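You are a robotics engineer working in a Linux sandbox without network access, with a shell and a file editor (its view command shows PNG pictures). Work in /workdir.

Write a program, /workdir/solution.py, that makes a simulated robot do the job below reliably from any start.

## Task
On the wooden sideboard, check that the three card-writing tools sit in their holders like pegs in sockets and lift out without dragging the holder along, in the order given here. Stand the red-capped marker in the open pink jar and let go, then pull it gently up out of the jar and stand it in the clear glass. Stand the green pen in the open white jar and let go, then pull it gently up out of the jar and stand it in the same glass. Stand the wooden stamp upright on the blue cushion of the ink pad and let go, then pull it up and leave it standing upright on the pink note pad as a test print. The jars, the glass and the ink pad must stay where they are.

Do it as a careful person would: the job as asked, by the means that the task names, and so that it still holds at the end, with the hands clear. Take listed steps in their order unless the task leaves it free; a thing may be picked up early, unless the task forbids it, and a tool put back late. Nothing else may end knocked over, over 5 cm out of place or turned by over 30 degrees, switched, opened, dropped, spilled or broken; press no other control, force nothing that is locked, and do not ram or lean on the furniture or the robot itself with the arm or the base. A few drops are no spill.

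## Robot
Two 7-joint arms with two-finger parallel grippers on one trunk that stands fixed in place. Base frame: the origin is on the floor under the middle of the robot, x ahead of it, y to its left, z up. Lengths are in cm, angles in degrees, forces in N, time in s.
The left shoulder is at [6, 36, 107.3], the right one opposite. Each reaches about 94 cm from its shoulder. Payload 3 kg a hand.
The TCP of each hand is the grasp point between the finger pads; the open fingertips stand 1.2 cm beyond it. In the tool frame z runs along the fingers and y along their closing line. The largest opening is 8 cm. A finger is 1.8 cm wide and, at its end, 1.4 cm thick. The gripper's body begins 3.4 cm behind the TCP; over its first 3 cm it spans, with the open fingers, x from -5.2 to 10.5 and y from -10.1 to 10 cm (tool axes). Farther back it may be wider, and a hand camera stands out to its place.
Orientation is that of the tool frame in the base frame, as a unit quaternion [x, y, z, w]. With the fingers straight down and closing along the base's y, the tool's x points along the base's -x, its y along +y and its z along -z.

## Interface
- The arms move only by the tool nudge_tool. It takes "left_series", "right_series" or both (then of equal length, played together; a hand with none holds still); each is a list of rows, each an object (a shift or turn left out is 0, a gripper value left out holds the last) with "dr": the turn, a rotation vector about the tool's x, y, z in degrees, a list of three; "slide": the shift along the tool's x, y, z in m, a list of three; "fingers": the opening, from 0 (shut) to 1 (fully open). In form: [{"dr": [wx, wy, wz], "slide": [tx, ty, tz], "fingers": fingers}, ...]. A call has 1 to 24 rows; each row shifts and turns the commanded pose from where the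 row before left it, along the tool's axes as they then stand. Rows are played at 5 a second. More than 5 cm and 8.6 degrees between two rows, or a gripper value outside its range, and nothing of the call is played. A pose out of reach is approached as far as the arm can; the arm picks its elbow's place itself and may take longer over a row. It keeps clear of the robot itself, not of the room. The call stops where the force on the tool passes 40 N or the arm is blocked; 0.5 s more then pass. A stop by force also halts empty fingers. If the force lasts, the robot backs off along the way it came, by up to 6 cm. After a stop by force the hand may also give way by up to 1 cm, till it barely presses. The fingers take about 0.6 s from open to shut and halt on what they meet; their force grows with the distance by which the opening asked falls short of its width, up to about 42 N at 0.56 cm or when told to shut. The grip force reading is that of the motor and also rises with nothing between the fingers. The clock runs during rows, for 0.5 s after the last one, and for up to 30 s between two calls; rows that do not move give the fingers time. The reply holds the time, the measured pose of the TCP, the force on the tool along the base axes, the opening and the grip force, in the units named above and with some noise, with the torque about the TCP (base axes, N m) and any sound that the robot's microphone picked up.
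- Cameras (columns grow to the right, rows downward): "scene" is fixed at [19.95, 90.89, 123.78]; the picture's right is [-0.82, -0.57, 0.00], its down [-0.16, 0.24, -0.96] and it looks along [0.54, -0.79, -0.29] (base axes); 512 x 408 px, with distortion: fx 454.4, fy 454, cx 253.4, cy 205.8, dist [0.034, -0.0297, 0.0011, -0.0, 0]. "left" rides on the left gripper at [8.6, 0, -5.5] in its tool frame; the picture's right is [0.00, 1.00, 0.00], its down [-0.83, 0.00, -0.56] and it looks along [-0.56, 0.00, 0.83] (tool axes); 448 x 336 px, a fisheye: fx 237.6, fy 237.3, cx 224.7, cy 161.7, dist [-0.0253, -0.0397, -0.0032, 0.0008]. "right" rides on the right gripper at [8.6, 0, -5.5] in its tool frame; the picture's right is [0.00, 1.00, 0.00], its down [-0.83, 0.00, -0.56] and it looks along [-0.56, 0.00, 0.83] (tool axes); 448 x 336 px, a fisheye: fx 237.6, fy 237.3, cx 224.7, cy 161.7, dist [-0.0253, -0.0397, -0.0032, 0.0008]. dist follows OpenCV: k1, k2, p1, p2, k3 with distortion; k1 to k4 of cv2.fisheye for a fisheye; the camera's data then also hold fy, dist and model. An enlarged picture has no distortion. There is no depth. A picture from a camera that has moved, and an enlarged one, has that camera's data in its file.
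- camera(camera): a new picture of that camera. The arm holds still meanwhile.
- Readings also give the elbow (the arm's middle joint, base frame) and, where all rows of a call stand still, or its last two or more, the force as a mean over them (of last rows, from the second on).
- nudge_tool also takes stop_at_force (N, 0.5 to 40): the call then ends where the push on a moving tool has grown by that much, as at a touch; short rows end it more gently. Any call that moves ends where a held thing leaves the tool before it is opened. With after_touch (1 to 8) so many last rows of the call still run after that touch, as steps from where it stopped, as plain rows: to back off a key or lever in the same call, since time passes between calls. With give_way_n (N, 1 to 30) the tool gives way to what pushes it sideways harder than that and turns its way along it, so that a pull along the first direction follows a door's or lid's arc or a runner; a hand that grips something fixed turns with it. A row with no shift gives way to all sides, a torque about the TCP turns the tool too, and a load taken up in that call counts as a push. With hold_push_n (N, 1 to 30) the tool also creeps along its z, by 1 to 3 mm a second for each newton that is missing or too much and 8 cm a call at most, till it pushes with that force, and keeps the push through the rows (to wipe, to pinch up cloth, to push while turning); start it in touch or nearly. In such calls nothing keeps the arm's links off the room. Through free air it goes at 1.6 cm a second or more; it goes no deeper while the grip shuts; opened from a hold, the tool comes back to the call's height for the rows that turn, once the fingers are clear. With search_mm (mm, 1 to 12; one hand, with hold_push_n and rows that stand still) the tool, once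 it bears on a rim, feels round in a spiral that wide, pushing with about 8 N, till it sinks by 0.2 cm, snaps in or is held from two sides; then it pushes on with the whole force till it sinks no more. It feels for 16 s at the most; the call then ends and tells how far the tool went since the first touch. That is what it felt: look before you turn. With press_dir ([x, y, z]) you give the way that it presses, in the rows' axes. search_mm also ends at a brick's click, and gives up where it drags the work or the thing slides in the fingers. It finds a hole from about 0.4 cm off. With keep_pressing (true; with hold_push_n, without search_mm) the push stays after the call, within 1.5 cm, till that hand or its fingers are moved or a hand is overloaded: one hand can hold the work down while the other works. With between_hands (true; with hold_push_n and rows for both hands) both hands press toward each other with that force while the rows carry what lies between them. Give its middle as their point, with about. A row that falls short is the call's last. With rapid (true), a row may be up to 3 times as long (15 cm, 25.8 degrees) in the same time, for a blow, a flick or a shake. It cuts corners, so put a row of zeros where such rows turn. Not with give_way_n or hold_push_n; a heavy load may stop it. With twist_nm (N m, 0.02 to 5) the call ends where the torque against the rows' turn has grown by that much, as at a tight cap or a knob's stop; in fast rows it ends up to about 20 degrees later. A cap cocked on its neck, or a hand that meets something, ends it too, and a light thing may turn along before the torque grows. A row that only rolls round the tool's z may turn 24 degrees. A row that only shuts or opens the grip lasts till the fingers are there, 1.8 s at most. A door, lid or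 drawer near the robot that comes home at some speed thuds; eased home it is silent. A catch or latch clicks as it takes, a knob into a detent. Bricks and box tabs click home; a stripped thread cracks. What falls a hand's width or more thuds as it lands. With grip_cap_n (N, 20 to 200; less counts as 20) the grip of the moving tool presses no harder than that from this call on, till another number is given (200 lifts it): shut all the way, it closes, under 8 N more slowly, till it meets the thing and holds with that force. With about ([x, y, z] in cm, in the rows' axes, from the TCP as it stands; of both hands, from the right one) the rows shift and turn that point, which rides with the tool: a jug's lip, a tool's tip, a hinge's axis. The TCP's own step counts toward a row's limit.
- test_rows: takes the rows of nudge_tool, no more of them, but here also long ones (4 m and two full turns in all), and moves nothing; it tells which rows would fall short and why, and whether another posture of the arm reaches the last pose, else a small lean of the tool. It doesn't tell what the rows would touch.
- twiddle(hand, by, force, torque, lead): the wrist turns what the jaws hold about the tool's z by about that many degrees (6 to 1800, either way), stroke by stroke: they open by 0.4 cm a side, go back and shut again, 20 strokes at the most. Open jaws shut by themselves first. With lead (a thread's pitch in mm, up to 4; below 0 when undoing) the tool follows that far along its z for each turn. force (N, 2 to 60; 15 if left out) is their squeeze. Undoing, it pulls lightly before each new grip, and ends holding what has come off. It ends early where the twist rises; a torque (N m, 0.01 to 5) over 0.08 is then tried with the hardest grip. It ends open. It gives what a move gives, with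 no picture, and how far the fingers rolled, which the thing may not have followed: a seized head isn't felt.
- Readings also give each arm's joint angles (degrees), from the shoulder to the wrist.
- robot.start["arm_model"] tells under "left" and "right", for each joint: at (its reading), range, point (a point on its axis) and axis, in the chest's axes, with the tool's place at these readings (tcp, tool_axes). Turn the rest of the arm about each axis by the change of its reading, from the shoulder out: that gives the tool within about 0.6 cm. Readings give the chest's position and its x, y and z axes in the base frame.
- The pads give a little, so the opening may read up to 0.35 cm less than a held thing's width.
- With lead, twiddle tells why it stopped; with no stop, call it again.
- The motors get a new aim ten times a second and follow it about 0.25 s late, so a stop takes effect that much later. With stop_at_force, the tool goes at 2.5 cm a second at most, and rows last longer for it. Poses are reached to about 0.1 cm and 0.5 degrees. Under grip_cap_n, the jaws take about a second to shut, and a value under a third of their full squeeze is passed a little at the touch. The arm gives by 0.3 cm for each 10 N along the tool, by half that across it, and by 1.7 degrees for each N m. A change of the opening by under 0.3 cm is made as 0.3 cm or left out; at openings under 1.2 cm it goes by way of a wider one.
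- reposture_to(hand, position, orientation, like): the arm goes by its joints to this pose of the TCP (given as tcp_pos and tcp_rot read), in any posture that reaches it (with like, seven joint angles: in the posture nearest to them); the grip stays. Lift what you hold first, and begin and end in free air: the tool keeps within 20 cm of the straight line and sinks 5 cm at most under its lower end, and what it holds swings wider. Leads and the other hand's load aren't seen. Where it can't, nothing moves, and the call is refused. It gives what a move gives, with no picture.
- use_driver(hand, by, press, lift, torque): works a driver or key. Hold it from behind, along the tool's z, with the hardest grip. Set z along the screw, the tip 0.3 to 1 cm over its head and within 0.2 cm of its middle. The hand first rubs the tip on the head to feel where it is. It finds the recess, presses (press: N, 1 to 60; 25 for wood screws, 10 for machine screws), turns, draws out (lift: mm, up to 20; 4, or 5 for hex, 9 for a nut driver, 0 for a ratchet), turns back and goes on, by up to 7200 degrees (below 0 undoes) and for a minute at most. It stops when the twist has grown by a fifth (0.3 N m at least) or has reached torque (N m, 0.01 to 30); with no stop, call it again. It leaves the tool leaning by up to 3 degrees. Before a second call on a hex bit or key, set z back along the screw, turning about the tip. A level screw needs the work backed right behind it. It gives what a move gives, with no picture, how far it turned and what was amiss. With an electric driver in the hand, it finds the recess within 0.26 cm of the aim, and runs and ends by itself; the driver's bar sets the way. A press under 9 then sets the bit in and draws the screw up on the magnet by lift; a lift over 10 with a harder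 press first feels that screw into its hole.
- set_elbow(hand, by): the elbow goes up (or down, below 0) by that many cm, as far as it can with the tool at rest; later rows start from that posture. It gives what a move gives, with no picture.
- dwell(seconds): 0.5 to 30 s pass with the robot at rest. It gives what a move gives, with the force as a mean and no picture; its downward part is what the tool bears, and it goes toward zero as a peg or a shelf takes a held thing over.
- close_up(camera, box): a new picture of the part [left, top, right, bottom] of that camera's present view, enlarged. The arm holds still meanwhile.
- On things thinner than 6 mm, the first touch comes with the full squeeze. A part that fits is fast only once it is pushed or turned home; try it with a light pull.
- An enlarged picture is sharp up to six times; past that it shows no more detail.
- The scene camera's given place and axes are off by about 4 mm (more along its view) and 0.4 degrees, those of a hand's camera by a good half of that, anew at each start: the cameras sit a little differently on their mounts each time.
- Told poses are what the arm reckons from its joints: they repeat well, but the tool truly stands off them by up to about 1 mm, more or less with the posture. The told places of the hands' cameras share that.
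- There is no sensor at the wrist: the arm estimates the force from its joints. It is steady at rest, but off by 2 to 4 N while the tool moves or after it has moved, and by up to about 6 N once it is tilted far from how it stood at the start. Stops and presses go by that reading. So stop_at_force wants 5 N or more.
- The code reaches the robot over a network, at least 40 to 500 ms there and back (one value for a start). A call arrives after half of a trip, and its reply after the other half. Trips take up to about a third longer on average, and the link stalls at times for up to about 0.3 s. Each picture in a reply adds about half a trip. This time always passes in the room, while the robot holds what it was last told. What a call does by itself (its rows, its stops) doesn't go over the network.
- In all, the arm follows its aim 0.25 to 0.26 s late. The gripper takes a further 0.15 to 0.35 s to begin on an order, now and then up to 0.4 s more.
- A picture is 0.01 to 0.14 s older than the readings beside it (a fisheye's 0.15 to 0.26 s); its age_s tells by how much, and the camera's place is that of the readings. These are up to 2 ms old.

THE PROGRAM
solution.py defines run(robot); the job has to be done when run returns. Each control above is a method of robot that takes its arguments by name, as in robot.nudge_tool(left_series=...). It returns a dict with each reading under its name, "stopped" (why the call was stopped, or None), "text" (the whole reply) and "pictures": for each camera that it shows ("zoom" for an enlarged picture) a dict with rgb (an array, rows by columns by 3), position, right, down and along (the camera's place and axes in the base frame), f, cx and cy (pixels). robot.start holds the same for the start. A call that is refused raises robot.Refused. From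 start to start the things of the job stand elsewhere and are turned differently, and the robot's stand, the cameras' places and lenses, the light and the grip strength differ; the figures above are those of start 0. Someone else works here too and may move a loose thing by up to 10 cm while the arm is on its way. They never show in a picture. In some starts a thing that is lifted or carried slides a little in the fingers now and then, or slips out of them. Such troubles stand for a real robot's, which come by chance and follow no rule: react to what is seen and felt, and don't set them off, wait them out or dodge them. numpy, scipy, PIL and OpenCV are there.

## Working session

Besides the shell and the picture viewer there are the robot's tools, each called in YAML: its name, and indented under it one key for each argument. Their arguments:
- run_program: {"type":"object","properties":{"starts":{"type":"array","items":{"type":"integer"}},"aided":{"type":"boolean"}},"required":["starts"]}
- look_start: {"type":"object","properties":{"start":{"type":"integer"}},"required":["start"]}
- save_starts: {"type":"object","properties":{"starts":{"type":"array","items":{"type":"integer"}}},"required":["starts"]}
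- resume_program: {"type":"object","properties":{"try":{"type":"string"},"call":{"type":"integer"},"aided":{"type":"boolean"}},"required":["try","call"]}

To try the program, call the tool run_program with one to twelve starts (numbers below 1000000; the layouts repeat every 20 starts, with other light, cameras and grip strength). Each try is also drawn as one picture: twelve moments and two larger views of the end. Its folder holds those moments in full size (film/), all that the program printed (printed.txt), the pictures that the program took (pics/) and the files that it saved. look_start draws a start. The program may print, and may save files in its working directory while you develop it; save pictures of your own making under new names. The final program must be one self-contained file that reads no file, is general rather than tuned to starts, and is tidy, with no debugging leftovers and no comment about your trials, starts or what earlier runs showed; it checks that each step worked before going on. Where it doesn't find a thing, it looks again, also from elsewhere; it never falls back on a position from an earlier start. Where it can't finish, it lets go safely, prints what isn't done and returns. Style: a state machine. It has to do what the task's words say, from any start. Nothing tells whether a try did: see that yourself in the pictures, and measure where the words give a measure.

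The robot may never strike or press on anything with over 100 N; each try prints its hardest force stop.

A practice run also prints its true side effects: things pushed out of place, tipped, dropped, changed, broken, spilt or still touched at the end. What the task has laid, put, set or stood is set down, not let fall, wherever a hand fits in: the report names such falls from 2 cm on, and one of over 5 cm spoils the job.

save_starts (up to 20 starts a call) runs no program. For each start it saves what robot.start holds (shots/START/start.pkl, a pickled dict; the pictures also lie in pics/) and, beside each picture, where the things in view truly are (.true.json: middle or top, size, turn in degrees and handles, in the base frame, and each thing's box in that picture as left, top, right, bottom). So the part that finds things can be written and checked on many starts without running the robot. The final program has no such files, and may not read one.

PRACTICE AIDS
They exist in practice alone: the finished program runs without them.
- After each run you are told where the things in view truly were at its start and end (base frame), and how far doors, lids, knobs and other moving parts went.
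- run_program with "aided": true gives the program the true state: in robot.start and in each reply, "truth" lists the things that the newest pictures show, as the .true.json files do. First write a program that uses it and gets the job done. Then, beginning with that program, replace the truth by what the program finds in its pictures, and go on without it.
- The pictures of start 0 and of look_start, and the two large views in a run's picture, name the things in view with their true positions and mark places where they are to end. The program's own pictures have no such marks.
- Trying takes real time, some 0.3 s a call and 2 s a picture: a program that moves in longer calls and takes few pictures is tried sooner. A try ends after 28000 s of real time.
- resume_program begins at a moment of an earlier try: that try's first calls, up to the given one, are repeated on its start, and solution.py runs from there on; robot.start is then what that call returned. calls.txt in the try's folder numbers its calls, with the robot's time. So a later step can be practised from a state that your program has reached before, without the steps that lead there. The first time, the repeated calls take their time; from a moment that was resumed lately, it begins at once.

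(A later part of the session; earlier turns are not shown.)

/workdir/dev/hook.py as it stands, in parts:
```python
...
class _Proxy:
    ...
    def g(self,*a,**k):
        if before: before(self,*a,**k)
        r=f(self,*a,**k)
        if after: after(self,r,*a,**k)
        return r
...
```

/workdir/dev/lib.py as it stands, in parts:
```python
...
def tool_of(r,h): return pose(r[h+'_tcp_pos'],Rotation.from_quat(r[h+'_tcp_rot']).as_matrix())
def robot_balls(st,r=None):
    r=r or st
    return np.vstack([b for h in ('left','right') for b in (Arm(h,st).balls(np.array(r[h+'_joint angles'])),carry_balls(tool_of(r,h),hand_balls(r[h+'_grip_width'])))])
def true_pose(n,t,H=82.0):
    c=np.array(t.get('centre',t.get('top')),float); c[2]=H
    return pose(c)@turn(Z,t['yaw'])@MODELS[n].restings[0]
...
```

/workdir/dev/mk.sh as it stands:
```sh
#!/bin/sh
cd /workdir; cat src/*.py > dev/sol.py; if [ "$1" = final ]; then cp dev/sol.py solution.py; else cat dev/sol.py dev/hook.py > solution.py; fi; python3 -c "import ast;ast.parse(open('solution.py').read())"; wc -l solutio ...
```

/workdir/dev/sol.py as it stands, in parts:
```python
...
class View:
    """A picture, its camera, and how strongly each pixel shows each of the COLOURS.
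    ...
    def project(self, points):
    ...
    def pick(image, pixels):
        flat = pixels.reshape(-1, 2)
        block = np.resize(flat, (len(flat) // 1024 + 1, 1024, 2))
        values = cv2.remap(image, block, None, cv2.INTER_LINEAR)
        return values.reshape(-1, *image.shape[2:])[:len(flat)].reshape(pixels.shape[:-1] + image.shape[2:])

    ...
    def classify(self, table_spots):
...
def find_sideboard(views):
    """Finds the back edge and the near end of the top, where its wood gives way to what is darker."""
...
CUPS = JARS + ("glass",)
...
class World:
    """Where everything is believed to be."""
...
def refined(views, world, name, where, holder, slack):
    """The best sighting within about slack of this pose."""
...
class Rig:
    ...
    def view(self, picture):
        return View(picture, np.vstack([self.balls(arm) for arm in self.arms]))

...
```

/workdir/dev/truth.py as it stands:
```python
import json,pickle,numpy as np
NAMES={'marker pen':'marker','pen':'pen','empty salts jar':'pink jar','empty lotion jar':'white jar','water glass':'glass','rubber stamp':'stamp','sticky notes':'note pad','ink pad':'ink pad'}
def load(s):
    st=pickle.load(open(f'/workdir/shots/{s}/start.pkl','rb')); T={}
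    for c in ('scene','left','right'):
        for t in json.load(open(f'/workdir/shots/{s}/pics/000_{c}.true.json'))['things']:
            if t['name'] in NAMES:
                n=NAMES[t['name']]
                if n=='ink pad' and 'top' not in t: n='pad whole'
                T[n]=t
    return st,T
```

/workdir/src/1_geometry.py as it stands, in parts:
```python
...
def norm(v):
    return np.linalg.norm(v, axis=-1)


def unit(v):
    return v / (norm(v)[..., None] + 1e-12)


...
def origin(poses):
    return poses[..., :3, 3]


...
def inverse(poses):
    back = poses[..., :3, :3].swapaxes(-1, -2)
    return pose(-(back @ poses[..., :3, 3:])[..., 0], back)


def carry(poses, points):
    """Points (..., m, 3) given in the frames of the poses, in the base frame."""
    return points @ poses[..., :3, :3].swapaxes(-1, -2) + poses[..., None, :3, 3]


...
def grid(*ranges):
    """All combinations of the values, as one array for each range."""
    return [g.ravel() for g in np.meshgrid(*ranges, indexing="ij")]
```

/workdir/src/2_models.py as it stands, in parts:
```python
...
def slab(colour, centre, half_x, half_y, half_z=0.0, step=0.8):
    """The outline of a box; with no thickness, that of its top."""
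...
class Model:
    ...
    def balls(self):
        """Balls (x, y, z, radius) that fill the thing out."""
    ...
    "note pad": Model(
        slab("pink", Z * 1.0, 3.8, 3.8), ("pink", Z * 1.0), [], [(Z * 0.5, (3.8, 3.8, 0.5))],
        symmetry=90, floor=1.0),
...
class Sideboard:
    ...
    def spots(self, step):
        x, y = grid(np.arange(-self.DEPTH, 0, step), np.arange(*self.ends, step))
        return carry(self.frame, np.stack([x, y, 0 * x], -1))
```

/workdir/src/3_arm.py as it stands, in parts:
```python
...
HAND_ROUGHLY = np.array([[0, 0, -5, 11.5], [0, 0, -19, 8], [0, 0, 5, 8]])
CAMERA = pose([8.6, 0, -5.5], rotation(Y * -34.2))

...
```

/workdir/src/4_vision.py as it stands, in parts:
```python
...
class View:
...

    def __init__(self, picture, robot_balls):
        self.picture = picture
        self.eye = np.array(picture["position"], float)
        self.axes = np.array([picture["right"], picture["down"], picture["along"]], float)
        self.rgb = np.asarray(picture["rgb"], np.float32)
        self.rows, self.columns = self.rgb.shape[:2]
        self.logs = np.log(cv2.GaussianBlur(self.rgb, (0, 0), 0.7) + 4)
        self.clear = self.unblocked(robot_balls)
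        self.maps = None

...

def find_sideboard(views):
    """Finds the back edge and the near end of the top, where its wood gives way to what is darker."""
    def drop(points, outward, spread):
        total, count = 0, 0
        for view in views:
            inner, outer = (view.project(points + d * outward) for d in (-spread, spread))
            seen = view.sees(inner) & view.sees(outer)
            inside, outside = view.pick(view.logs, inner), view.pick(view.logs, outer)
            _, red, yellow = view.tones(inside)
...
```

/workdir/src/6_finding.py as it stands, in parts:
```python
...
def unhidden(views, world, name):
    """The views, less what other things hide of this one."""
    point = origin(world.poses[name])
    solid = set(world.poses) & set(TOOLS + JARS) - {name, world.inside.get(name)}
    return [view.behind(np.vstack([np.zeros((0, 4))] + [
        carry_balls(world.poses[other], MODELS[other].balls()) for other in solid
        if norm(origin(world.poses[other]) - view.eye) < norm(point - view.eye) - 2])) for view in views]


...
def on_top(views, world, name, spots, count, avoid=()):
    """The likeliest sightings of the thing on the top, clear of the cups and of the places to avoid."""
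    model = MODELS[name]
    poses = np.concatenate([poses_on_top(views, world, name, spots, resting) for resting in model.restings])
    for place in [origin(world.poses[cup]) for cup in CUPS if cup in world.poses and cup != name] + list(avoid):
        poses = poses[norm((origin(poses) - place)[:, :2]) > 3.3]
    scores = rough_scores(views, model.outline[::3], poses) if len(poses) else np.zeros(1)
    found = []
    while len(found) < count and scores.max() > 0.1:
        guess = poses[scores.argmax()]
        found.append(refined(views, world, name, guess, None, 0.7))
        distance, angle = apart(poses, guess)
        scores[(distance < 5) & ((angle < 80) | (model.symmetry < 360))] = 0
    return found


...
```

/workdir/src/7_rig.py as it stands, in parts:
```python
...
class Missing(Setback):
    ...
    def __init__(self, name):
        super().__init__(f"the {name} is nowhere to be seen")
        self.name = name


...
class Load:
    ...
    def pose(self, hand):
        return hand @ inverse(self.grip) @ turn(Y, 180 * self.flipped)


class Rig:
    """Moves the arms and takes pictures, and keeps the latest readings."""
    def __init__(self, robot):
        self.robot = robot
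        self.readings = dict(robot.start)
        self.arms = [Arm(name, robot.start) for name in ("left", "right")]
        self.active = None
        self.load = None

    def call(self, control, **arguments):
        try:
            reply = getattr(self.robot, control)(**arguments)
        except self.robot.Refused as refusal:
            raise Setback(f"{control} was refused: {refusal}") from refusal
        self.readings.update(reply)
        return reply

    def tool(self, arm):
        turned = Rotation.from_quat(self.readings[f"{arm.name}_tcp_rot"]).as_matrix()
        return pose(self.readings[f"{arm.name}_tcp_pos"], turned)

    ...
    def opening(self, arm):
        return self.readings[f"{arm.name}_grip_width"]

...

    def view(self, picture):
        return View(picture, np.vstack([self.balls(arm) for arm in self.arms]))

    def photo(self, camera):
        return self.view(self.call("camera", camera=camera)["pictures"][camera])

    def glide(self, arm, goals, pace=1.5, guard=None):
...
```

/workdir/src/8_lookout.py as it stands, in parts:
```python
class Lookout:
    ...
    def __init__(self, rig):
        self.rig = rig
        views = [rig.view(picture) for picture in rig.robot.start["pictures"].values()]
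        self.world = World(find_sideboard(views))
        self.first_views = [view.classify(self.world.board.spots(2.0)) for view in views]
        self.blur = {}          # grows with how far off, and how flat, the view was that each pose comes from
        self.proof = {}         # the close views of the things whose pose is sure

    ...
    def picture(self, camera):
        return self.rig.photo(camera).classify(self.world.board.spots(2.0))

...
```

View /tmp/a.png

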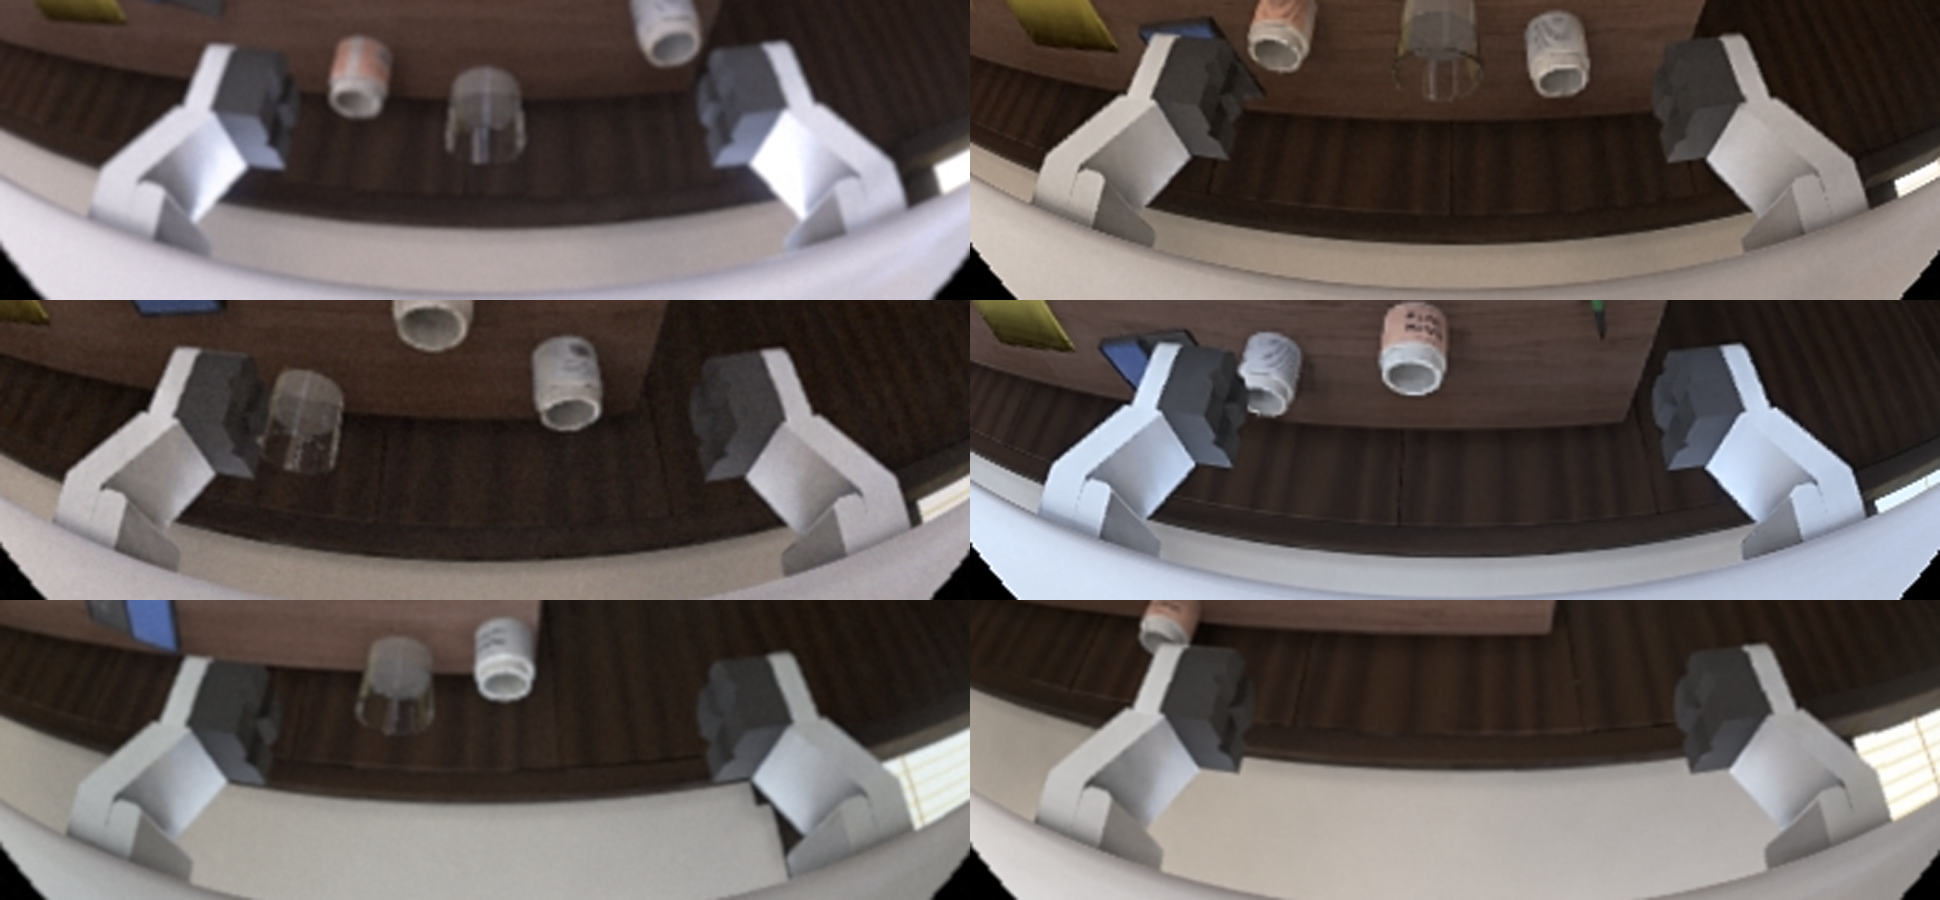

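```bash
cd /workdir/dev && cat > k1.py <<'E'
from lib import *
def ray(view,px):
    p=view.picture
    u=cv2.fisheye.undistortPoints(np.array(px,float).reshape(-1,1,2),np.array([[p['f'],0,p['cx']],[0,p['fy'],p['cy']],[0,0,1]]),np.array(p['dist'],float)).reshape(-1,2)
    return np.c_[u,np.ones(len(u))]@view.axes
st,T=truth.load(3); v=View(st['pictures']['left'],np.zeros((0,4))); H=tool_of(st,'left')
px=(np.array([[75,150],[160,95],[180,35],[208,35],[183,100],[222,153]])+0.5)/2.5-0.5+[30,205]
d=ray(v,px)@H[:3,:3]; e=carry(inverse(H),v.eye[None])[0]
xs=np.array([1.05,0.9,0.9,0.9,0.9,-0.9])
F=e+d*((xs-e[0])/d[:,0])[:,None]; print(e,F.round(2))
def score(view,H,F,shifts,off=1.3):
    light=view.logs.mean(-1); tot=0
    for sgn in (1,-1):
        P=F*[1,sgn,1]
        t=np.linspace(0.15,0.85,6)[:,None,None]
        a=carry(H,(P[:-1]+t*(P[1:]-P[:-1])).reshape(-1,3)); b=carry(H,(P[:-1]+(t+.05)*(P[1:]-P[:-1])).reshape(-1,3))
        n=unit(view.project(b)-view.project(a))[:,::-1]*[-sgn,sgn]*off
        p=view.project(a-(shifts@H[:3,:3].T)[:,None])
        tot=tot+np.tanh(view.pick(light,(p+n).astype(np.float32))-view.pick(light,(p-n).astype(np.float32))).mean(1)
    return tot/2
def cal(view,H,F):
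    s=np.zeros(3)
    for step,n,off in ((0.1,8,2.0),(0.025,5,1.2)):
        S=s+step*np.stack(grid(*[np.arange(-n,n+1)]*3),-1); sc=score(view,H,F,S,off); s=S[sc.argmax()]
    return s,sc.max()
data=[]
for s in range(60):
    st,T=truth.load(s)
    for h in ('left','right'): data.append((s,h,View(st['pictures'][h],np.zeros((0,4))),tool_of(st,h)))
from scipy.optimize import minimize
for it in range(3):
    R=[cal(v,H,F) for s,h,v,H in data]; S=np.array([r[0] for r in R]); sc=np.array([r[1] for r in R])
    print('mean',S.mean(0).round(3),'sd',S.std(0).round(3),'score',sc.min().round(2),sc.mean().round(2),'max',np.abs(S).max(0))
    F=F-S.mean(0); S=S-S.mean(0)
    if it<2:
        def f(x):
            G=F.copy(); G[:,1:]+=x.reshape(-1,2)
            return -np.mean([score(v,H,G,s[None],1.0)[0] for (_,_,v,H),s in list(zip(data,S))[::3]])+0.3*(x**2).sum()
        r=minimize(f,np.zeros(12),method='Powell',options=dict(maxiter=3,xtol=.01)); F[:,1:]+=r.x.reshape(-1,2)
print(F.round(2).tolist())
pickle.dump((F,{(s,h):x for (s,h,_,_),x in zip(data,S)}),open('/tmp/cal.pkl','wb')); print(S[:4].round(2))
E
OMP_NUM_THREADS=1 python3 k1.py
```

```text
[ 8.65  0.07 -5.44] [[ 1.05 -6.87 -1.98]
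 [ 0.9  -5.62 -0.31]
 [ 0.9  -5.74  1.16]
 [ 0.9  -5.13  1.23]
 [ 0.9  -5.11 -0.33]
 [-0.9  -5.02 -0.29]]
mean [ 0.281  0.027 -0.035] sd [0.204 0.156 0.29 ] score 0.45 0.67 max [0.7   0.425 0.875]
mean [ 0.007  0.026 -0.004] sd [0.204 0.155 0.291] score 0.47 0.71 max [0.5   0.425 0.9  ]
mean [ 0.003  0.026 -0.002] sd [0.204 0.155 0.29 ] score 0.47 0.71 max [0.5   0.425 0.9  ]
[[0.76, -6.79, -1.97], [0.61, -5.74, -0.21], [0.61, -5.7, 1.24], [0.61, -5.15, 1.28], [0.61, -5.13, -0.25], [-1.19, -5.13, -0.25]]
[[ 0.27 -0.13 -0.2 ]
 [ 0.2  -0.2  -0.35]
 [-0.08  0.07  0.33]
 [ 0.3  -0.08 -0.37]]
```

```bash
cd /workdir/dev && cat > k2.py <<'E'
from lib import *
F,S=pickle.load(open('/tmp/cal.pkl','rb'))
E=[]
for s in range(40):
    st,T=truth.load(s); V=[View(p,robot_balls(st)) for p in st['pictures'].values()]; b=find_sideboard(V); w=World(b)
    for h in ('left','right'):
        v=View(st['pictures'][h],robot_balls(st)).classify(b.spots(2.0)); H=tool_of(st,h); eye=v.eye.copy()
        for n in ('note pad','marker'):
            P=true_pose(n,T[n]); 
            if norm(origin(P)-eye)>52: continue
            e=[]
            for k in (0,1):
                v.eye=eye+k*H[:3,:3]@S[s,h]
                r=refined([v],w,n,P,None,0.5); e+=list(origin(r.pose)[:2]-origin(P)[:2])
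            if r.seen>0.9: E.append(e)
E=np.array(E); print(len(E),'mean',E.mean(0).round(2),'sd',E.std(0).round(2),'max',np.abs(E).max(0).round(2))
E
OMP_NUM_THREADS=1 python3 k2.py
```

```text
74 mean [-0.17 -0.1  -0.17 -0.12] sd [0.21 0.24 0.12 0.12] max [0.67 0.69 0.44 0.33]
```

```bash
cd /workdir && python3 - <<'E'
p='src/3_arm.py'; s=open(p).read()
s=s.replace('''CAMERA = pose(''','''FINGER_EDGE = np.array([[0.76, 2.79, -1.97], [0.61, 1.74, -0.21], [0.61, 1.7, 1.24],      # round its bright part,
                        [0.61, 1.15, 1.28], [0.61, 1.13, -0.25], [-1.19, 1.13, -0.25]])   # from the pad's face
CAMERA = pose(''')
open(p,'w').write(s)
p='src/4_vision.py'; s=open(p).read()
s=s.replace('''    def __init__(self, picture, robot_balls):
        self.picture = picture
        self.eye = np.array(picture["position"], float)''','''    def __init__(self, picture, robot_balls, correction=0.0):
        self.picture = picture
        self.eye = np.array(picture["position"], float) + correction''')
s=s.replace('''def find_sideboard(''','''def mount_error(view, hand, opening):
    """How far a hand's camera sits off its given place, in the tool frame, from where it shows the fingers."""
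    light, error = view.logs.mean(-1), np.zeros(3)
    for step, count, spread in ((0.1, 9, 2.0), (0.025, 5, 1.2)):
        errors = error + step * np.stack(grid(*[np.arange(-count, count + 1)] * 3), -1)
        scores = 0
        for side in (-1, 1):
            corners = carry(hand, (FINGER_EDGE + Y * opening / 2) * [1, side, 1])
            samples = np.linspace(corners[:-1], corners[1:], 8)[1:-1]
            inward = unit(np.diff(view.project(corners), axis=0))[:, ::-1] * np.float32([side, -side]) * spread
            pixels = view.project(samples - (errors @ hand[:3, :3].T)[:, None, None])
            scores = scores + np.tanh(view.pick(light, pixels + inward) - view.pick(light, pixels - inward)).mean((1, 2))
        error = errors[scores.argmax()]
    return error if scores.max() > 0.6 else np.zeros(3)


def find_sideboard(''')
open(p,'w').write(s)
p='src/7_rig.py'; s=open(p).read()
s=s.replace('''        self.load = None

''','''        self.load = None
        self.mount_errors = {arm.name: mount_error(self.view(robot.start["pictures"][arm.name]), self.tool(arm),
                                                   self.opening(arm)) for arm in self.arms}

''',1)
s=s.replace('''    def view(self, picture):
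        return View(picture, np.vstack([self.balls(arm) for arm in self.arms]))

    def photo(self, camera):
        return self.view(self.call("camera", camera=camera)["pictures"][camera])
''','''    def view(self, picture, camera=None):
        correction = sum(self.tool(arm)[:3, :3] @ self.mount_errors[camera] for arm in self.arms if arm.name == camera)
        return View(picture, np.vstack([self.balls(arm) for arm in self.arms]), correction)

    def photo(self, camera):
        return self.view(self.call("camera", camera=camera)["pictures"][camera], camera)
''')
open(p,'w').write(s)
p='src/8_lookout.py'; s=open(p).read()
s=s.replace('views = [rig.view(picture) for picture in rig.robot.start["pictures"].values()]','views = [rig.view(picture, camera) for camera, picture in rig.robot.start["pictures"].items()]')
open(p,'w').write(s)
p='src/2_models.py'; s=open(p).read()
s=s.replace('slab("pink", Z * 1.0, 3.8, 3.8), ("pink"','slab("pink", Z * 0.5, 3.8, 3.8, 0.5), ("pink"')
open(p,'w').write(s)
p='src/6_finding.py'; s=open(p).read()
s=s.replace('''    """The views, less what other things hide of this one."""''','''    """The views, less what other things hide of this one, or, for the glass, show through it."""''')
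s=s.replace('''        if norm(origin(world.poses[other]) - view.eye) < norm(point - view.eye) - 2]))''','''        if name == "glass" or norm(origin(world.poses[other]) - view.eye) < norm(point - view.eye) - 2]))''')
s=s.replace('''    for place in [origin(world.poses[cup]) for cup in CUPS if cup in world.poses and cup != name] + list(avoid):
        poses = poses[norm((origin(poses) - place)[:, :2]) > 3.3]''','''    for place in [origin(world.poses[cup]) for cup in CUPS if cup in world.poses and cup != name] + list(avoid):
        poses = poses[norm((origin(poses) - place)[:, :2]) > (5.0 if name in CUPS else 3.3)]''')
open(p,'w').write(s)
E
dev/mk.sh; cd dev; cat > k3.py <<'E'
from lib import *
F,S=pickle.load(open('/tmp/cal.pkl','rb'))
class R: pass
d=[]
for s in range(0,60,4):
    r=R(); r.start=truth.load(s)[0]; t=time.time(); g=Rig(r)
    d+=[g.mount_errors[h]-S[s,h] for h in ('left','right')]
print(np.abs(d).max(0),time.time()-t)
E
OMP_NUM_THREADS=1 python3 k3.py
```

```text
1755 solution.py
[0.05333333 0.02645833 0.05166667] 0.183549165725708
```

run_program:
  starts: [1,2,3,4,5,6]
  aided: true

```text
start 1: the program ran to its end; ended at 955 s after 454 calls; force stops 0; side effects: stamp tipped; stamp is still touched; picture: runs/008_start1/film.png
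truly, at the start (base frame, cm): marker pen middle [65.8, 32.5, 82.9], turned 68.0 degrees; empty salts jar middle [74.6, 37.5, 85.4], turned -151.0 degrees; water glass middle [91.3, 23.2, 86.6], turned -132.0 degrees; pen middle [65.2, 49.5, 82.5], turned 145.0 degrees; empty lotion jar middle [86.2, 49.0, 85.4], turned 136.0 degrees; rubber stamp middle [72.3, -2.0, 85.8], turned 176.0 degrees; ink pad top [77.2, 11.4, 83.4], turned 99.0 degrees; sticky notes middle [59.0, 17.9, 82.5], turned -86.0 degrees; ink pad middle [73.6, 10.8, 82.8], turned 99.0 degrees; narrow bubble mailer middle [75.4, -22.0, 82.3]
truly, at the end (base frame, cm): marker pen middle [90.0, 23.3, 89.1], turned -6.0 degrees; empty salts jar middle [74.4, 37.6, 85.4], turned -150.0 degrees; water glass middle [91.3, 23.2, 86.6], turned -132.0 degrees; pen middle [93.3, 23.3, 89.1], turned -45.0 degrees; empty lotion jar middle [86.2, 49.0, 85.4], turned 136.0 degrees; rubber stamp middle [18.2, -69.0, 116.2], turned 117.0 degrees; ink pad top [77.2, 11.4, 83.4], turned 99.0 degrees; sticky notes middle [59.0, 17.9, 82.5], turned -86.0 degrees; ink pad middle [73.6, 10.8, 82.8], turned 99.0 degrees
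truly, parts that move: top left sideboard drawer slides from 0 (shut) to 328 (open) mm: 0 at the start, 0 to 0 on the way, 0 at the end; middle left sideboard drawer slides from 0 (shut) to 328 (open) mm: 0 at the start, 0 to 0 on the way, 0 at the end; top middle sideboard drawer slides from 0 (shut) to 328 (open) mm: 0 at the start, 0 to 0 on the way, 0 at the end; sideboard door turns from 0 (shut) to 108 (open) degrees: 0 at the start, 0 to 0 on the way, 0 at the end
grasp: the fingers closed to 0.0 cm, which isn't the marker
The marker stands in the pink jar.
The marker stands in the glass.
grasp: the fingers closed to 0.0 cm, which isn't the pen
The pen stands in the white jar.
The pen stands in the glass.
carry: the right arm was stopped on its way (stopped (right hand): the held thing left the tool; the commanded pose is now the measured one)
set_down: the stamp didn't come to rest where it should (-1.3 cm short, touch: False)
carry: reposture_to was refused: it found no way there; nothing moved
carry: reposture_to was refused: it found no way there; nothing moved
carry: reposture_to was refused: it found no way there; nothing moved
carry: reposture_to was refused: it found no way there; nothing moved
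carry: there is no place for the stamp
carry: there is no place for the stamp
carry: there is no place for the stamp
carry: there is no place for the stamp
Not done: the stamp into or onto the ink pad.
Not done: the stamp into or onto the note pad.

start 2: the program ran to its end; ended at 468 s after 269 calls; force stops 0; side effects: none; picture: runs/008_start2/film.png
truly, at the start (base frame, cm): marker pen middle [66.3, 30.3, 82.9], turned 13.0 degrees; empty salts jar middle [74.3, 21.6, 85.4], turned 104.0 degrees; water glass middle [92.6, 37.7, 86.6], turned 179.0 degrees; pen middle [65.5, 44.8, 82.5], turned -163.0 degrees; empty lotion jar middle [90.2, 49.2, 85.4], turned -50.0 degrees; rubber stamp middle [55.7, -6.2, 85.8], turned 172.0 degrees; ink pad top [88.6, 6.3, 83.4], turned 164.0 degrees; sticky notes middle [58.9, 15.8, 82.5], turned -54.0 degrees; ink pad middle [87.6, 2.8, 82.8], turned 164.0 degrees
truly, at the end (base frame, cm): marker pen middle [91.4, 37.8, 89.3], turned 22.0 degrees; empty salts jar middle [74.3, 21.6, 85.4], turned 104.0 degrees; water glass middle [92.6, 37.7, 86.6], turned 179.0 degrees; pen middle [91.1, 36.5, 90.2], turned -42.0 degrees; empty lotion jar middle [90.4, 49.2, 85.4], turned -50.0 degrees; rubber stamp middle [59.0, 15.6, 86.8], turned -53.0 degrees; ink pad top [88.6, 6.3, 83.4], turned 164.0 degrees; sticky notes middle [58.9, 15.8, 82.5], turned -53.0 degrees; ink pad middle [87.6, 2.8, 82.8], turned 164.0 degrees
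truly, parts that move: top left sideboard drawer slides from 0 (shut) to 328 (open) mm: 0 at the start, 0 to 0 on the way, 0 at the end; middle left sideboard drawer slides from 0 (shut) to 328 (open) mm: 0 at the start, 0 to 0 on the way, 0 at the end
The marker stands in the pink jar.
set_down: the marker didn't come to rest where it should (0.0 cm short, touch: True)
set_down: the marker didn't come to rest where it should (0.1 cm short, touch: True)
set_down: the marker didn't come to rest where it should (0.1 cm short, touch: True)
The marker stands in the glass.
The pen stands in the white jar.
The pen stands in the glass.
The stamp stands on the ink pad.
The stamp stands on the note pad.

start 3: the program ran to its end; ended at 401 s after 214 calls; force stops 0; side effects: none; picture: runs/008_start3/film.png
truly, at the start (base frame, cm): marker pen middle [64.3, 16.5, 82.9], turned 105.0 degrees; empty salts jar middle [76.3, 14.0, 85.4], turned 16.0 degrees; water glass middle [75.7, 29.6, 86.6], turned 51.0 degrees; pen middle [59.7, 35.9, 82.5], turned -131.0 degrees; empty lotion jar middle [79.9, 41.5, 85.4], turned 49.0 degrees; rubber stamp middle [55.8, -25.1, 85.8], turned -12.0 degrees; ink pad top [83.3, 0.0, 83.4], turned -77.0 degrees; sticky notes middle [67.0, -0.1, 82.5], turned 148.0 degrees; ink pad middle [86.8, 0.8, 82.8], turned -77.0 degrees; narrow bubble mailer middle [75.4, -22.0, 82.3]
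truly, at the end (base frame, cm): marker pen middle [76.8, 29.0, 89.1], turned -29.0 degrees; empty salts jar middle [75.6, 14.3, 85.4], turned 17.0 degrees; water glass middle [75.7, 29.6, 86.6], turned 51.0 degrees; pen middle [73.0, 28.3, 90.0], turned -2.0 degrees; empty lotion jar middle [79.8, 41.5, 85.4], turned 50.0 degrees; rubber stamp middle [66.7, 0.0, 86.8], turned 60.0 degrees; ink pad top [83.3, -0.1, 83.4], turned -77.0 degrees; sticky notes middle [67.0, -0.1, 82.5], turned 148.0 degrees; ink pad middle [86.8, 0.7, 82.8], turned -77.0 degrees
truly, parts that move: top left sideboard drawer slides from 0 (shut) to 328 (open) mm: 0 at the start, 0 to 0 on the way, 0 at the end; middle left sideboard drawer slides from 0 (shut) to 328 (open) mm: 0 at the start, 0 to 0 on the way, 0 at the end; top middle sideboard drawer slides from 0 (shut) to 328 (open) mm: 0 at the start, 0 to 0 on the way, 0 at the end
The marker stands in the pink jar.
The marker stands in the glass.
The pen stands in the white jar.
The pen stands in the glass.
The stamp stands on the ink pad.
The stamp stands on the note pad.

start 4: the program ran to its end; ended at 461 s after 225 calls; force stops 0; side effects: none; picture: runs/008_start4/film.png
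truly, at the start (base frame, cm): marker pen middle [56.4, 8.4, 82.9], turned 75.0 degrees; empty salts jar middle [77.4, 28.1, 85.4], turned -114.0 degrees; water glass middle [60.5, 24.8, 86.6], turned 5.0 degrees; pen middle [73.2, 45.0, 82.5], turned 16.0 degrees; empty lotion jar middle [82.5, 12.7, 85.4], turned -16.0 degrees; rubber stamp middle [55.5, -16.6, 85.8], turned -179.0 degrees; ink pad top [87.8, -6.1, 83.4], turned 15.0 degrees; sticky notes middle [62.2, -4.7, 82.5], turned -86.0 degrees; ink pad middle [86.9, -2.6, 82.8], turned 15.0 degrees; narrow bubble mailer middle [75.4, -27.0, 82.3]
truly, at the end (base frame, cm): marker pen middle [61.7, 24.7, 89.2], turned 6.0 degrees; empty salts jar middle [77.5, 28.2, 85.4], turned -114.0 degrees; water glass middle [60.5, 24.8, 86.6], turned 5.0 degrees; pen middle [58.7, 25.2, 89.0], turned 33.0 degrees; empty lotion jar middle [82.6, 12.5, 85.4], turned -16.0 degrees; rubber stamp middle [62.1, -4.9, 86.8], turned -176.0 degrees; ink pad top [87.9, -6.1, 83.4], turned 15.0 degrees; sticky notes middle [62.2, -4.7, 82.5], turned -86.0 degrees; ink pad middle [87.0, -2.6, 82.8], turned 15.0 degrees
truly, parts that move: top left sideboard drawer slides from 0 (shut) to 328 (open) mm: 0 at the start, 0 to 0 on the way, 0 at the end
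The marker stands in the pink jar.
The marker isn't where it was.
The marker stands in the glass.
The pen stands in the white jar.
The pen stands in the glass.
The stamp stands on the ink pad.
The stamp stands on the note pad.

start 5: the program ran to its end; ended at 164 s after 122 calls; force stops 0; side effects: marker is still touched; picture: runs/008_start5/film.png
truly, at the start (base frame, cm): marker pen middle [64.6, 15.3, 82.9], turned 107.0 degrees; empty salts jar middle [93.6, 9.3, 85.4], turned -95.0 degrees; water glass middle [76.9, 41.8, 86.6], turned -16.0 degrees; pen middle [56.6, 20.1, 82.5], turned -74.0 degrees; empty lotion jar middle [79.6, 20.3, 85.4], turned 109.0 degrees; rubber stamp middle [67.6, -12.6, 85.8], turned -65.0 degrees; ink pad top [82.3, 5.5, 83.4], turned -180.0 degrees; sticky notes middle [60.7, -0.5, 82.5], turned 143.0 degrees; ink pad middle [82.3, 1.9, 82.8], turned -180.0 degrees; narrow bubble mailer middle [75.4, -27.0, 82.3]
truly, at the end (base frame, cm): marker pen middle [23.0, 72.4, 116.0], turned -115.0 degrees; empty salts jar middle [93.6, 9.3, 85.4], turned -95.0 degrees; water glass middle [77.2, 41.3, 86.6], turned -17.0 degrees; pen middle [56.6, 20.1, 82.5], turned -74.0 degrees; empty lotion jar middle [79.6, 20.3, 85.4], turned 109.0 degrees; rubber stamp middle [67.6, -12.6, 85.8], turned -65.0 degrees; ink pad top [82.3, 5.5, 83.4], turned -180.0 degrees; sticky notes middle [60.7, -0.5, 82.5], turned 143.0 degrees; ink pad middle [82.3, 1.9, 82.8], turned -180.0 degrees
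truly, parts that move: top left sideboard drawer slides from 0 (shut) to 328 (open) mm: 0 at the start, 0 to 0 on the way, 0 at the end
The marker stands in the pink jar.
set_down: the marker didn't come to rest where it should (2.2 cm short, touch: True)
carry: there is no place for the marker
carry: there is no place for the marker
carry: there is no place for the marker
carry: there is no place for the marker
carry: there is no place for the marker
carry: there is no place for the marker
carry: there is no place for the marker
carry: there is no place for the marker
carry: there is no place for the marker
carry: there is no place for the marker
carry: there is no place for the marker
carry: there is no place for the marker
carry: there is no place for the marker
carry: there is no place for the marker
Not done: the marker into or onto the glass.
Not done: the pen into or onto the white jar.
Not done: the pen into or onto the glass.
Not done: the stamp into or onto the ink pad.
Not done: the stamp into or onto the note pad.

start 6: the program ran to its end; ended at 438 s after 265 calls; force stops 0; side effects: pen is still touched; picture: runs/008_start6/film.png
truly, at the start (base frame, cm): marker pen middle [60.2, 33.1, 82.9], turned -75.0 degrees; empty salts jar middle [94.3, 36.5, 85.4], turned -58.0 degrees; water glass middle [91.7, 17.5, 86.6], turned 166.0 degrees; pen middle [74.1, 47.1, 82.5], turned 139.0 degrees; empty lotion jar middle [87.3, 27.1, 85.4], turned 6.0 degrees; rubber stamp middle [77.3, -9.9, 85.8], turned 103.0 degrees; ink pad top [90.1, 0.0, 83.4], turned -80.0 degrees; sticky notes middle [73.4, 15.2, 82.5], turned 135.0 degrees; ink pad middle [93.7, 0.6, 82.8], turned -80.0 degrees; narrow bubble mailer middle [80.4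, -27.0, 82.3]
truly, at the end (base frame, cm): marker pen middle [92.7, 16.7, 89.1], turned -31.0 degrees; empty salts jar middle [94.3, 36.5, 85.4], turned -58.0 degrees; water glass middle [91.7, 17.5, 86.6], turned 166.0 degrees; pen middle [22.2, 71.3, 114.2], turned 65.0 degrees; empty lotion jar middle [87.3, 27.0, 85.4], turned 5.0 degrees; rubber stamp middle [77.3, -9.9, 85.8], turned 103.0 degrees; ink pad top [90.1, 0.0, 83.4], turned -80.0 degrees; sticky notes middle [73.4, 15.2, 82.5], turned 135.0 degrees; ink pad middle [93.7, 0.6, 82.8], turned -80.0 degrees
truly, parts that move: top left sideboard drawer slides from 0 (shut) to 328 (open) mm: 0 at the start, 0 to 0 on the way, 0 at the end; middle left sideboard drawer slides from 0 (shut) to 328 (open) mm: 0 at the start, 0 to 0 on the way, 0 at the end
The marker stands in the pink jar.
The marker stands in the glass.
grasp: the fingers closed to 0.0 cm, which isn't the pen
The pen stands in the white jar.
grasp: the fingers closed to 0.0 cm, which isn't the pen
set_down: the pen didn't come to rest where it should (-1.2 cm short, touch: False)
set_down: the pen didn't come to rest where it should (-1.1 cm short, touch: False)
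carry: reposture_to was refused: it found no way there; nothing moved
carry: reposture_to was refused: it found no way there; nothing moved
carry: reposture_to was refused: it found no way there; nothing moved
carry: reposture_to was refused: it found no way there; nothing moved
carry: there is no place for the pen
carry: there is no place for the pen
carry: there is no place for the pen
carry: there is no place for the pen
carry: there is no place for the pen
carry: there is no place for the pen
carry: there is no place for the pen
carry: there is no place for the pen
Not done: the pen into or onto the glass.
Not done: the stamp into or onto the ink pad.
Not done: the stamp into or onto the note pad.
```

```bash
cd /workdir; for d in runs/00[89]_* runs/01[0-3]_*; do echo == $d; grep -E "TRUTH|!!!|END|TEXT|Trace|Error|redness" $d/log.txt | cut -c1-190; done
```

```text
== runs/008_start1
  41.9 c14      redness [-0.02, 0.24]
 100.1 c42     TRUTH marker moved 1.5 [75.9 37.4 89.1] -> [75.3 38.8 89. ] yaw -163.0 -126.0 tilt 104
 144.5 c58  !!! SETBACK GRASP the fingers closed to 0.0 cm, which isn't the marker
 513.3 c218    TRUTH pen moved 6.2 [65.2 49.5 82.5] -> [70.5 46.3 82.5] yaw 145.0 145.0 tilt 0
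 523.0 c220 !!! SETBACK GRASP the fingers closed to 0.0 cm, which isn't the pen
 731.9 c312 !!! SETBACK CARRY the right arm was stopped on its way (stopped (right hand): the held thing left the tool; the commanded pose is now the measured one)
 731.9 c313    TRUTH stamp moved 2.5 [65.   1.6 84.1] -> [63.1  3.2 83.6] yaw 167.0 150.0 tilt 95
 776.9 c334    TRUTH stamp moved 0.3 [63.   3.2 83.6] -> [63.1  3.2 83.9] yaw 149.0 150.0 tilt 102
 838.6 c369 !!! SETBACK SET_DOWN the stamp didn't come to rest where it should (-1.3 cm short, touch: False)
 842.4 c372 !!! SETBACK CARRY reposture_to was refused: it found no way there; nothing moved
 846.4 c375 !!! SETBACK CARRY reposture_to was refused: it found no way there; nothing moved
 851.3 c378 !!! SETBACK CARRY reposture_to was refused: it found no way there; nothing moved
 855.6 c381 !!! SETBACK CARRY reposture_to was refused: it found no way there; nothing moved
 936.5 c439 !!! SETBACK CARRY there is no place for the stamp
 940.4 c442 !!! SETBACK CARRY there is no place for the stamp
 944.0 c445 !!! SETBACK CARRY there is no place for the stamp
 947.6 c448 !!! SETBACK CARRY there is no place for the stamp
 954.5 c450 END real 1484 cpu 141
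== runs/008_start2
  23.2 c9       redness [-0.0, 0.2]
  69.0 c35     TRUTH marker moved 1.3 [75.6 21.7 89.1] -> [75.  22.9 89.1] yaw -164.0 -129.0 tilt 102
 131.9 c67  !!! SETBACK SET_DOWN the marker didn't come to rest where it should (0.0 cm short, touch: True)
 160.8 c85  !!! SETBACK SET_DOWN the marker didn't come to rest where it should (0.1 cm short, touch: True)
 188.8 c103 !!! SETBACK SET_DOWN the marker didn't come to rest where it should (0.1 cm short, touch: True)
 267.3 c153    TRUTH pen moved 1.2 [88.8 49.7 89.1] -> [88.9 48.7 88.4] yaw -15.0 11.0 tilt 116
 316.7 c180    TRUTH marker moved 1.0 [91.8 36.9 89.2] -> [91.4 37.8 89.3] yaw 37.0 22.0 tilt 70
 467.9 c269 END real 884 cpu 71
== runs/008_start3
  28.8 c10      redness [0.03, -0.01]
  61.8 c30     TRUTH pink jar moved 0.4 [76.3 14.  85.4] -> [75.9 14.2 85.4] yaw 16.0 17.0 tilt 0
 401.4 c214 END real 779 cpu 54
== runs/008_start4
  28.4 c9       redness [-0.01, 0.2]
 245.7 c117    TRUTH pen moved 1.4 [81.3 13.1 89.2] -> [82.1 14.  88.4] yaw -12.0 -50.0 tilt 122
 278.2 c132    TRUTH pen moved 0.4 [82.1 14.  88.4] -> [81.8 13.8 88.5] yaw -50.0 -55.0 tilt 123
 461.2 c225 END real 850 cpu 61
== runs/008_start5
  26.3 c9       redness [0.25, 0.21]
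  66.6 c33     TRUTH marker moved 0.9 [93.  10.3 89.2] -> [92.3  9.8 89.2] yaw 125.0 148.0 tilt 98
 112.4 c59     TRUTH glass moved 0.6 [76.9 41.8 86.6] -> [77.2 41.3 86.6] yaw -16.0 -17.0 tilt 0
 121.3 c62  !!! SETBACK SET_DOWN the marker didn't come to rest where it should (2.2 cm short, touch: True)
 127.5 c69  !!! SETBACK CARRY there is no place for the marker
 131.4 c74  !!! SETBACK CARRY there is no place for the marker
 135.8 c79  !!! SETBACK CARRY there is no place for the marker
 139.4 c84  !!! SETBACK CARRY there is no place for the marker
 142.5 c89  !!! SETBACK CARRY there is no place for the marker
 145.7 c94  !!! SETBACK CARRY there is no place for the marker
 149.0 c99  !!! SETBACK CARRY there is no place for the marker
 150.5 c102 !!! SETBACK CARRY there is no place for the marker
 152.0 c105 !!! SETBACK CARRY there is no place for the marker
 153.4 c108 !!! SETBACK CARRY there is no place for the marker
 154.8 c111 !!! SETBACK CARRY there is no place for the marker
 156.2 c114 !!! SETBACK CARRY there is no place for the marker
 157.9 c117 !!! SETBACK CARRY there is no place for the marker
 159.5 c120 !!! SETBACK CARRY there is no place for the marker
 164.0 c122 END real 379 cpu 39
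== runs/008_start6
  40.5 c16      redness [0.24, -0.02]
  82.0 c41     TRUTH marker moved 0.9 [93.8 37.4 89.2] -> [93.  36.9 89.1] yaw 122.0 145.0 tilt 104
 163.6 c89     TRUTH pen moved 8.2 [74.1 47.1 82.5] -> [65.9 47.6 82.5] yaw 139.0 139.0 tilt 0
 171.5 c91  !!! SETBACK GRASP the fingers closed to 0.0 cm, which isn't the pen
 227.4 c126    TRUTH pen moved 0.7 [86.1 27.6 89.1] -> [86.  27.6 88.4] yaw -28.0 -30.0 tilt 58
 269.0 c145 !!! SETBACK GRASP the fingers closed to 0.0 cm, which isn't the pen
 306.6 c164    TRUTH pen moved 0.4 [86.1 27.7 88.5] -> [85.9 27.4 88.5] yaw -32.0 -38.0 tilt 60
 362.8 c195 !!! SETBACK SET_DOWN the pen didn't come to rest where it should (-1.2 cm short, touch: False)
 409.9 c221 !!! SETBACK SET_DOWN the pen didn't come to rest where it should (-1.1 cm short, touch: False)
 413.3 c225 !!! SETBACK CARRY reposture_to was refused: it found no way there; nothing moved
 414.2 c228 !!! SETBACK CARRY reposture_to was refused: it found no way there; nothing moved
 416.1 c231 !!! SETBACK CARRY reposture_to was refused: it found no way there; nothing moved
 418.0 c234 !!! SETBACK CARRY reposture_to was refused: it found no way there; nothing moved
 419.7 c237 !!! SETBACK CARRY there is no place for the pen
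 421.3 c240 !!! SETBACK CARRY there is no place for the pen
 423.0 c243 !!! SETBACK CARRY there is no place for the pen
 424.4 c246 !!! SETBACK CARRY there is no place for the pen
 425.9 c249 !!! SETBACK CARRY there is no place for the pen
 427.4 c252 !!! SETBACK CARRY there is no place for the pen
 429.0 c255 !!! SETBACK CARRY there is no place for the pen
 430.5 c258 !!! SETBACK CARRY there is no place for the pen
 438.0 c261 END real 902 cpu 85
== runs/01[0-3]_*grep: runs/01[0-3]_*/log.txt: No such file or directory
```

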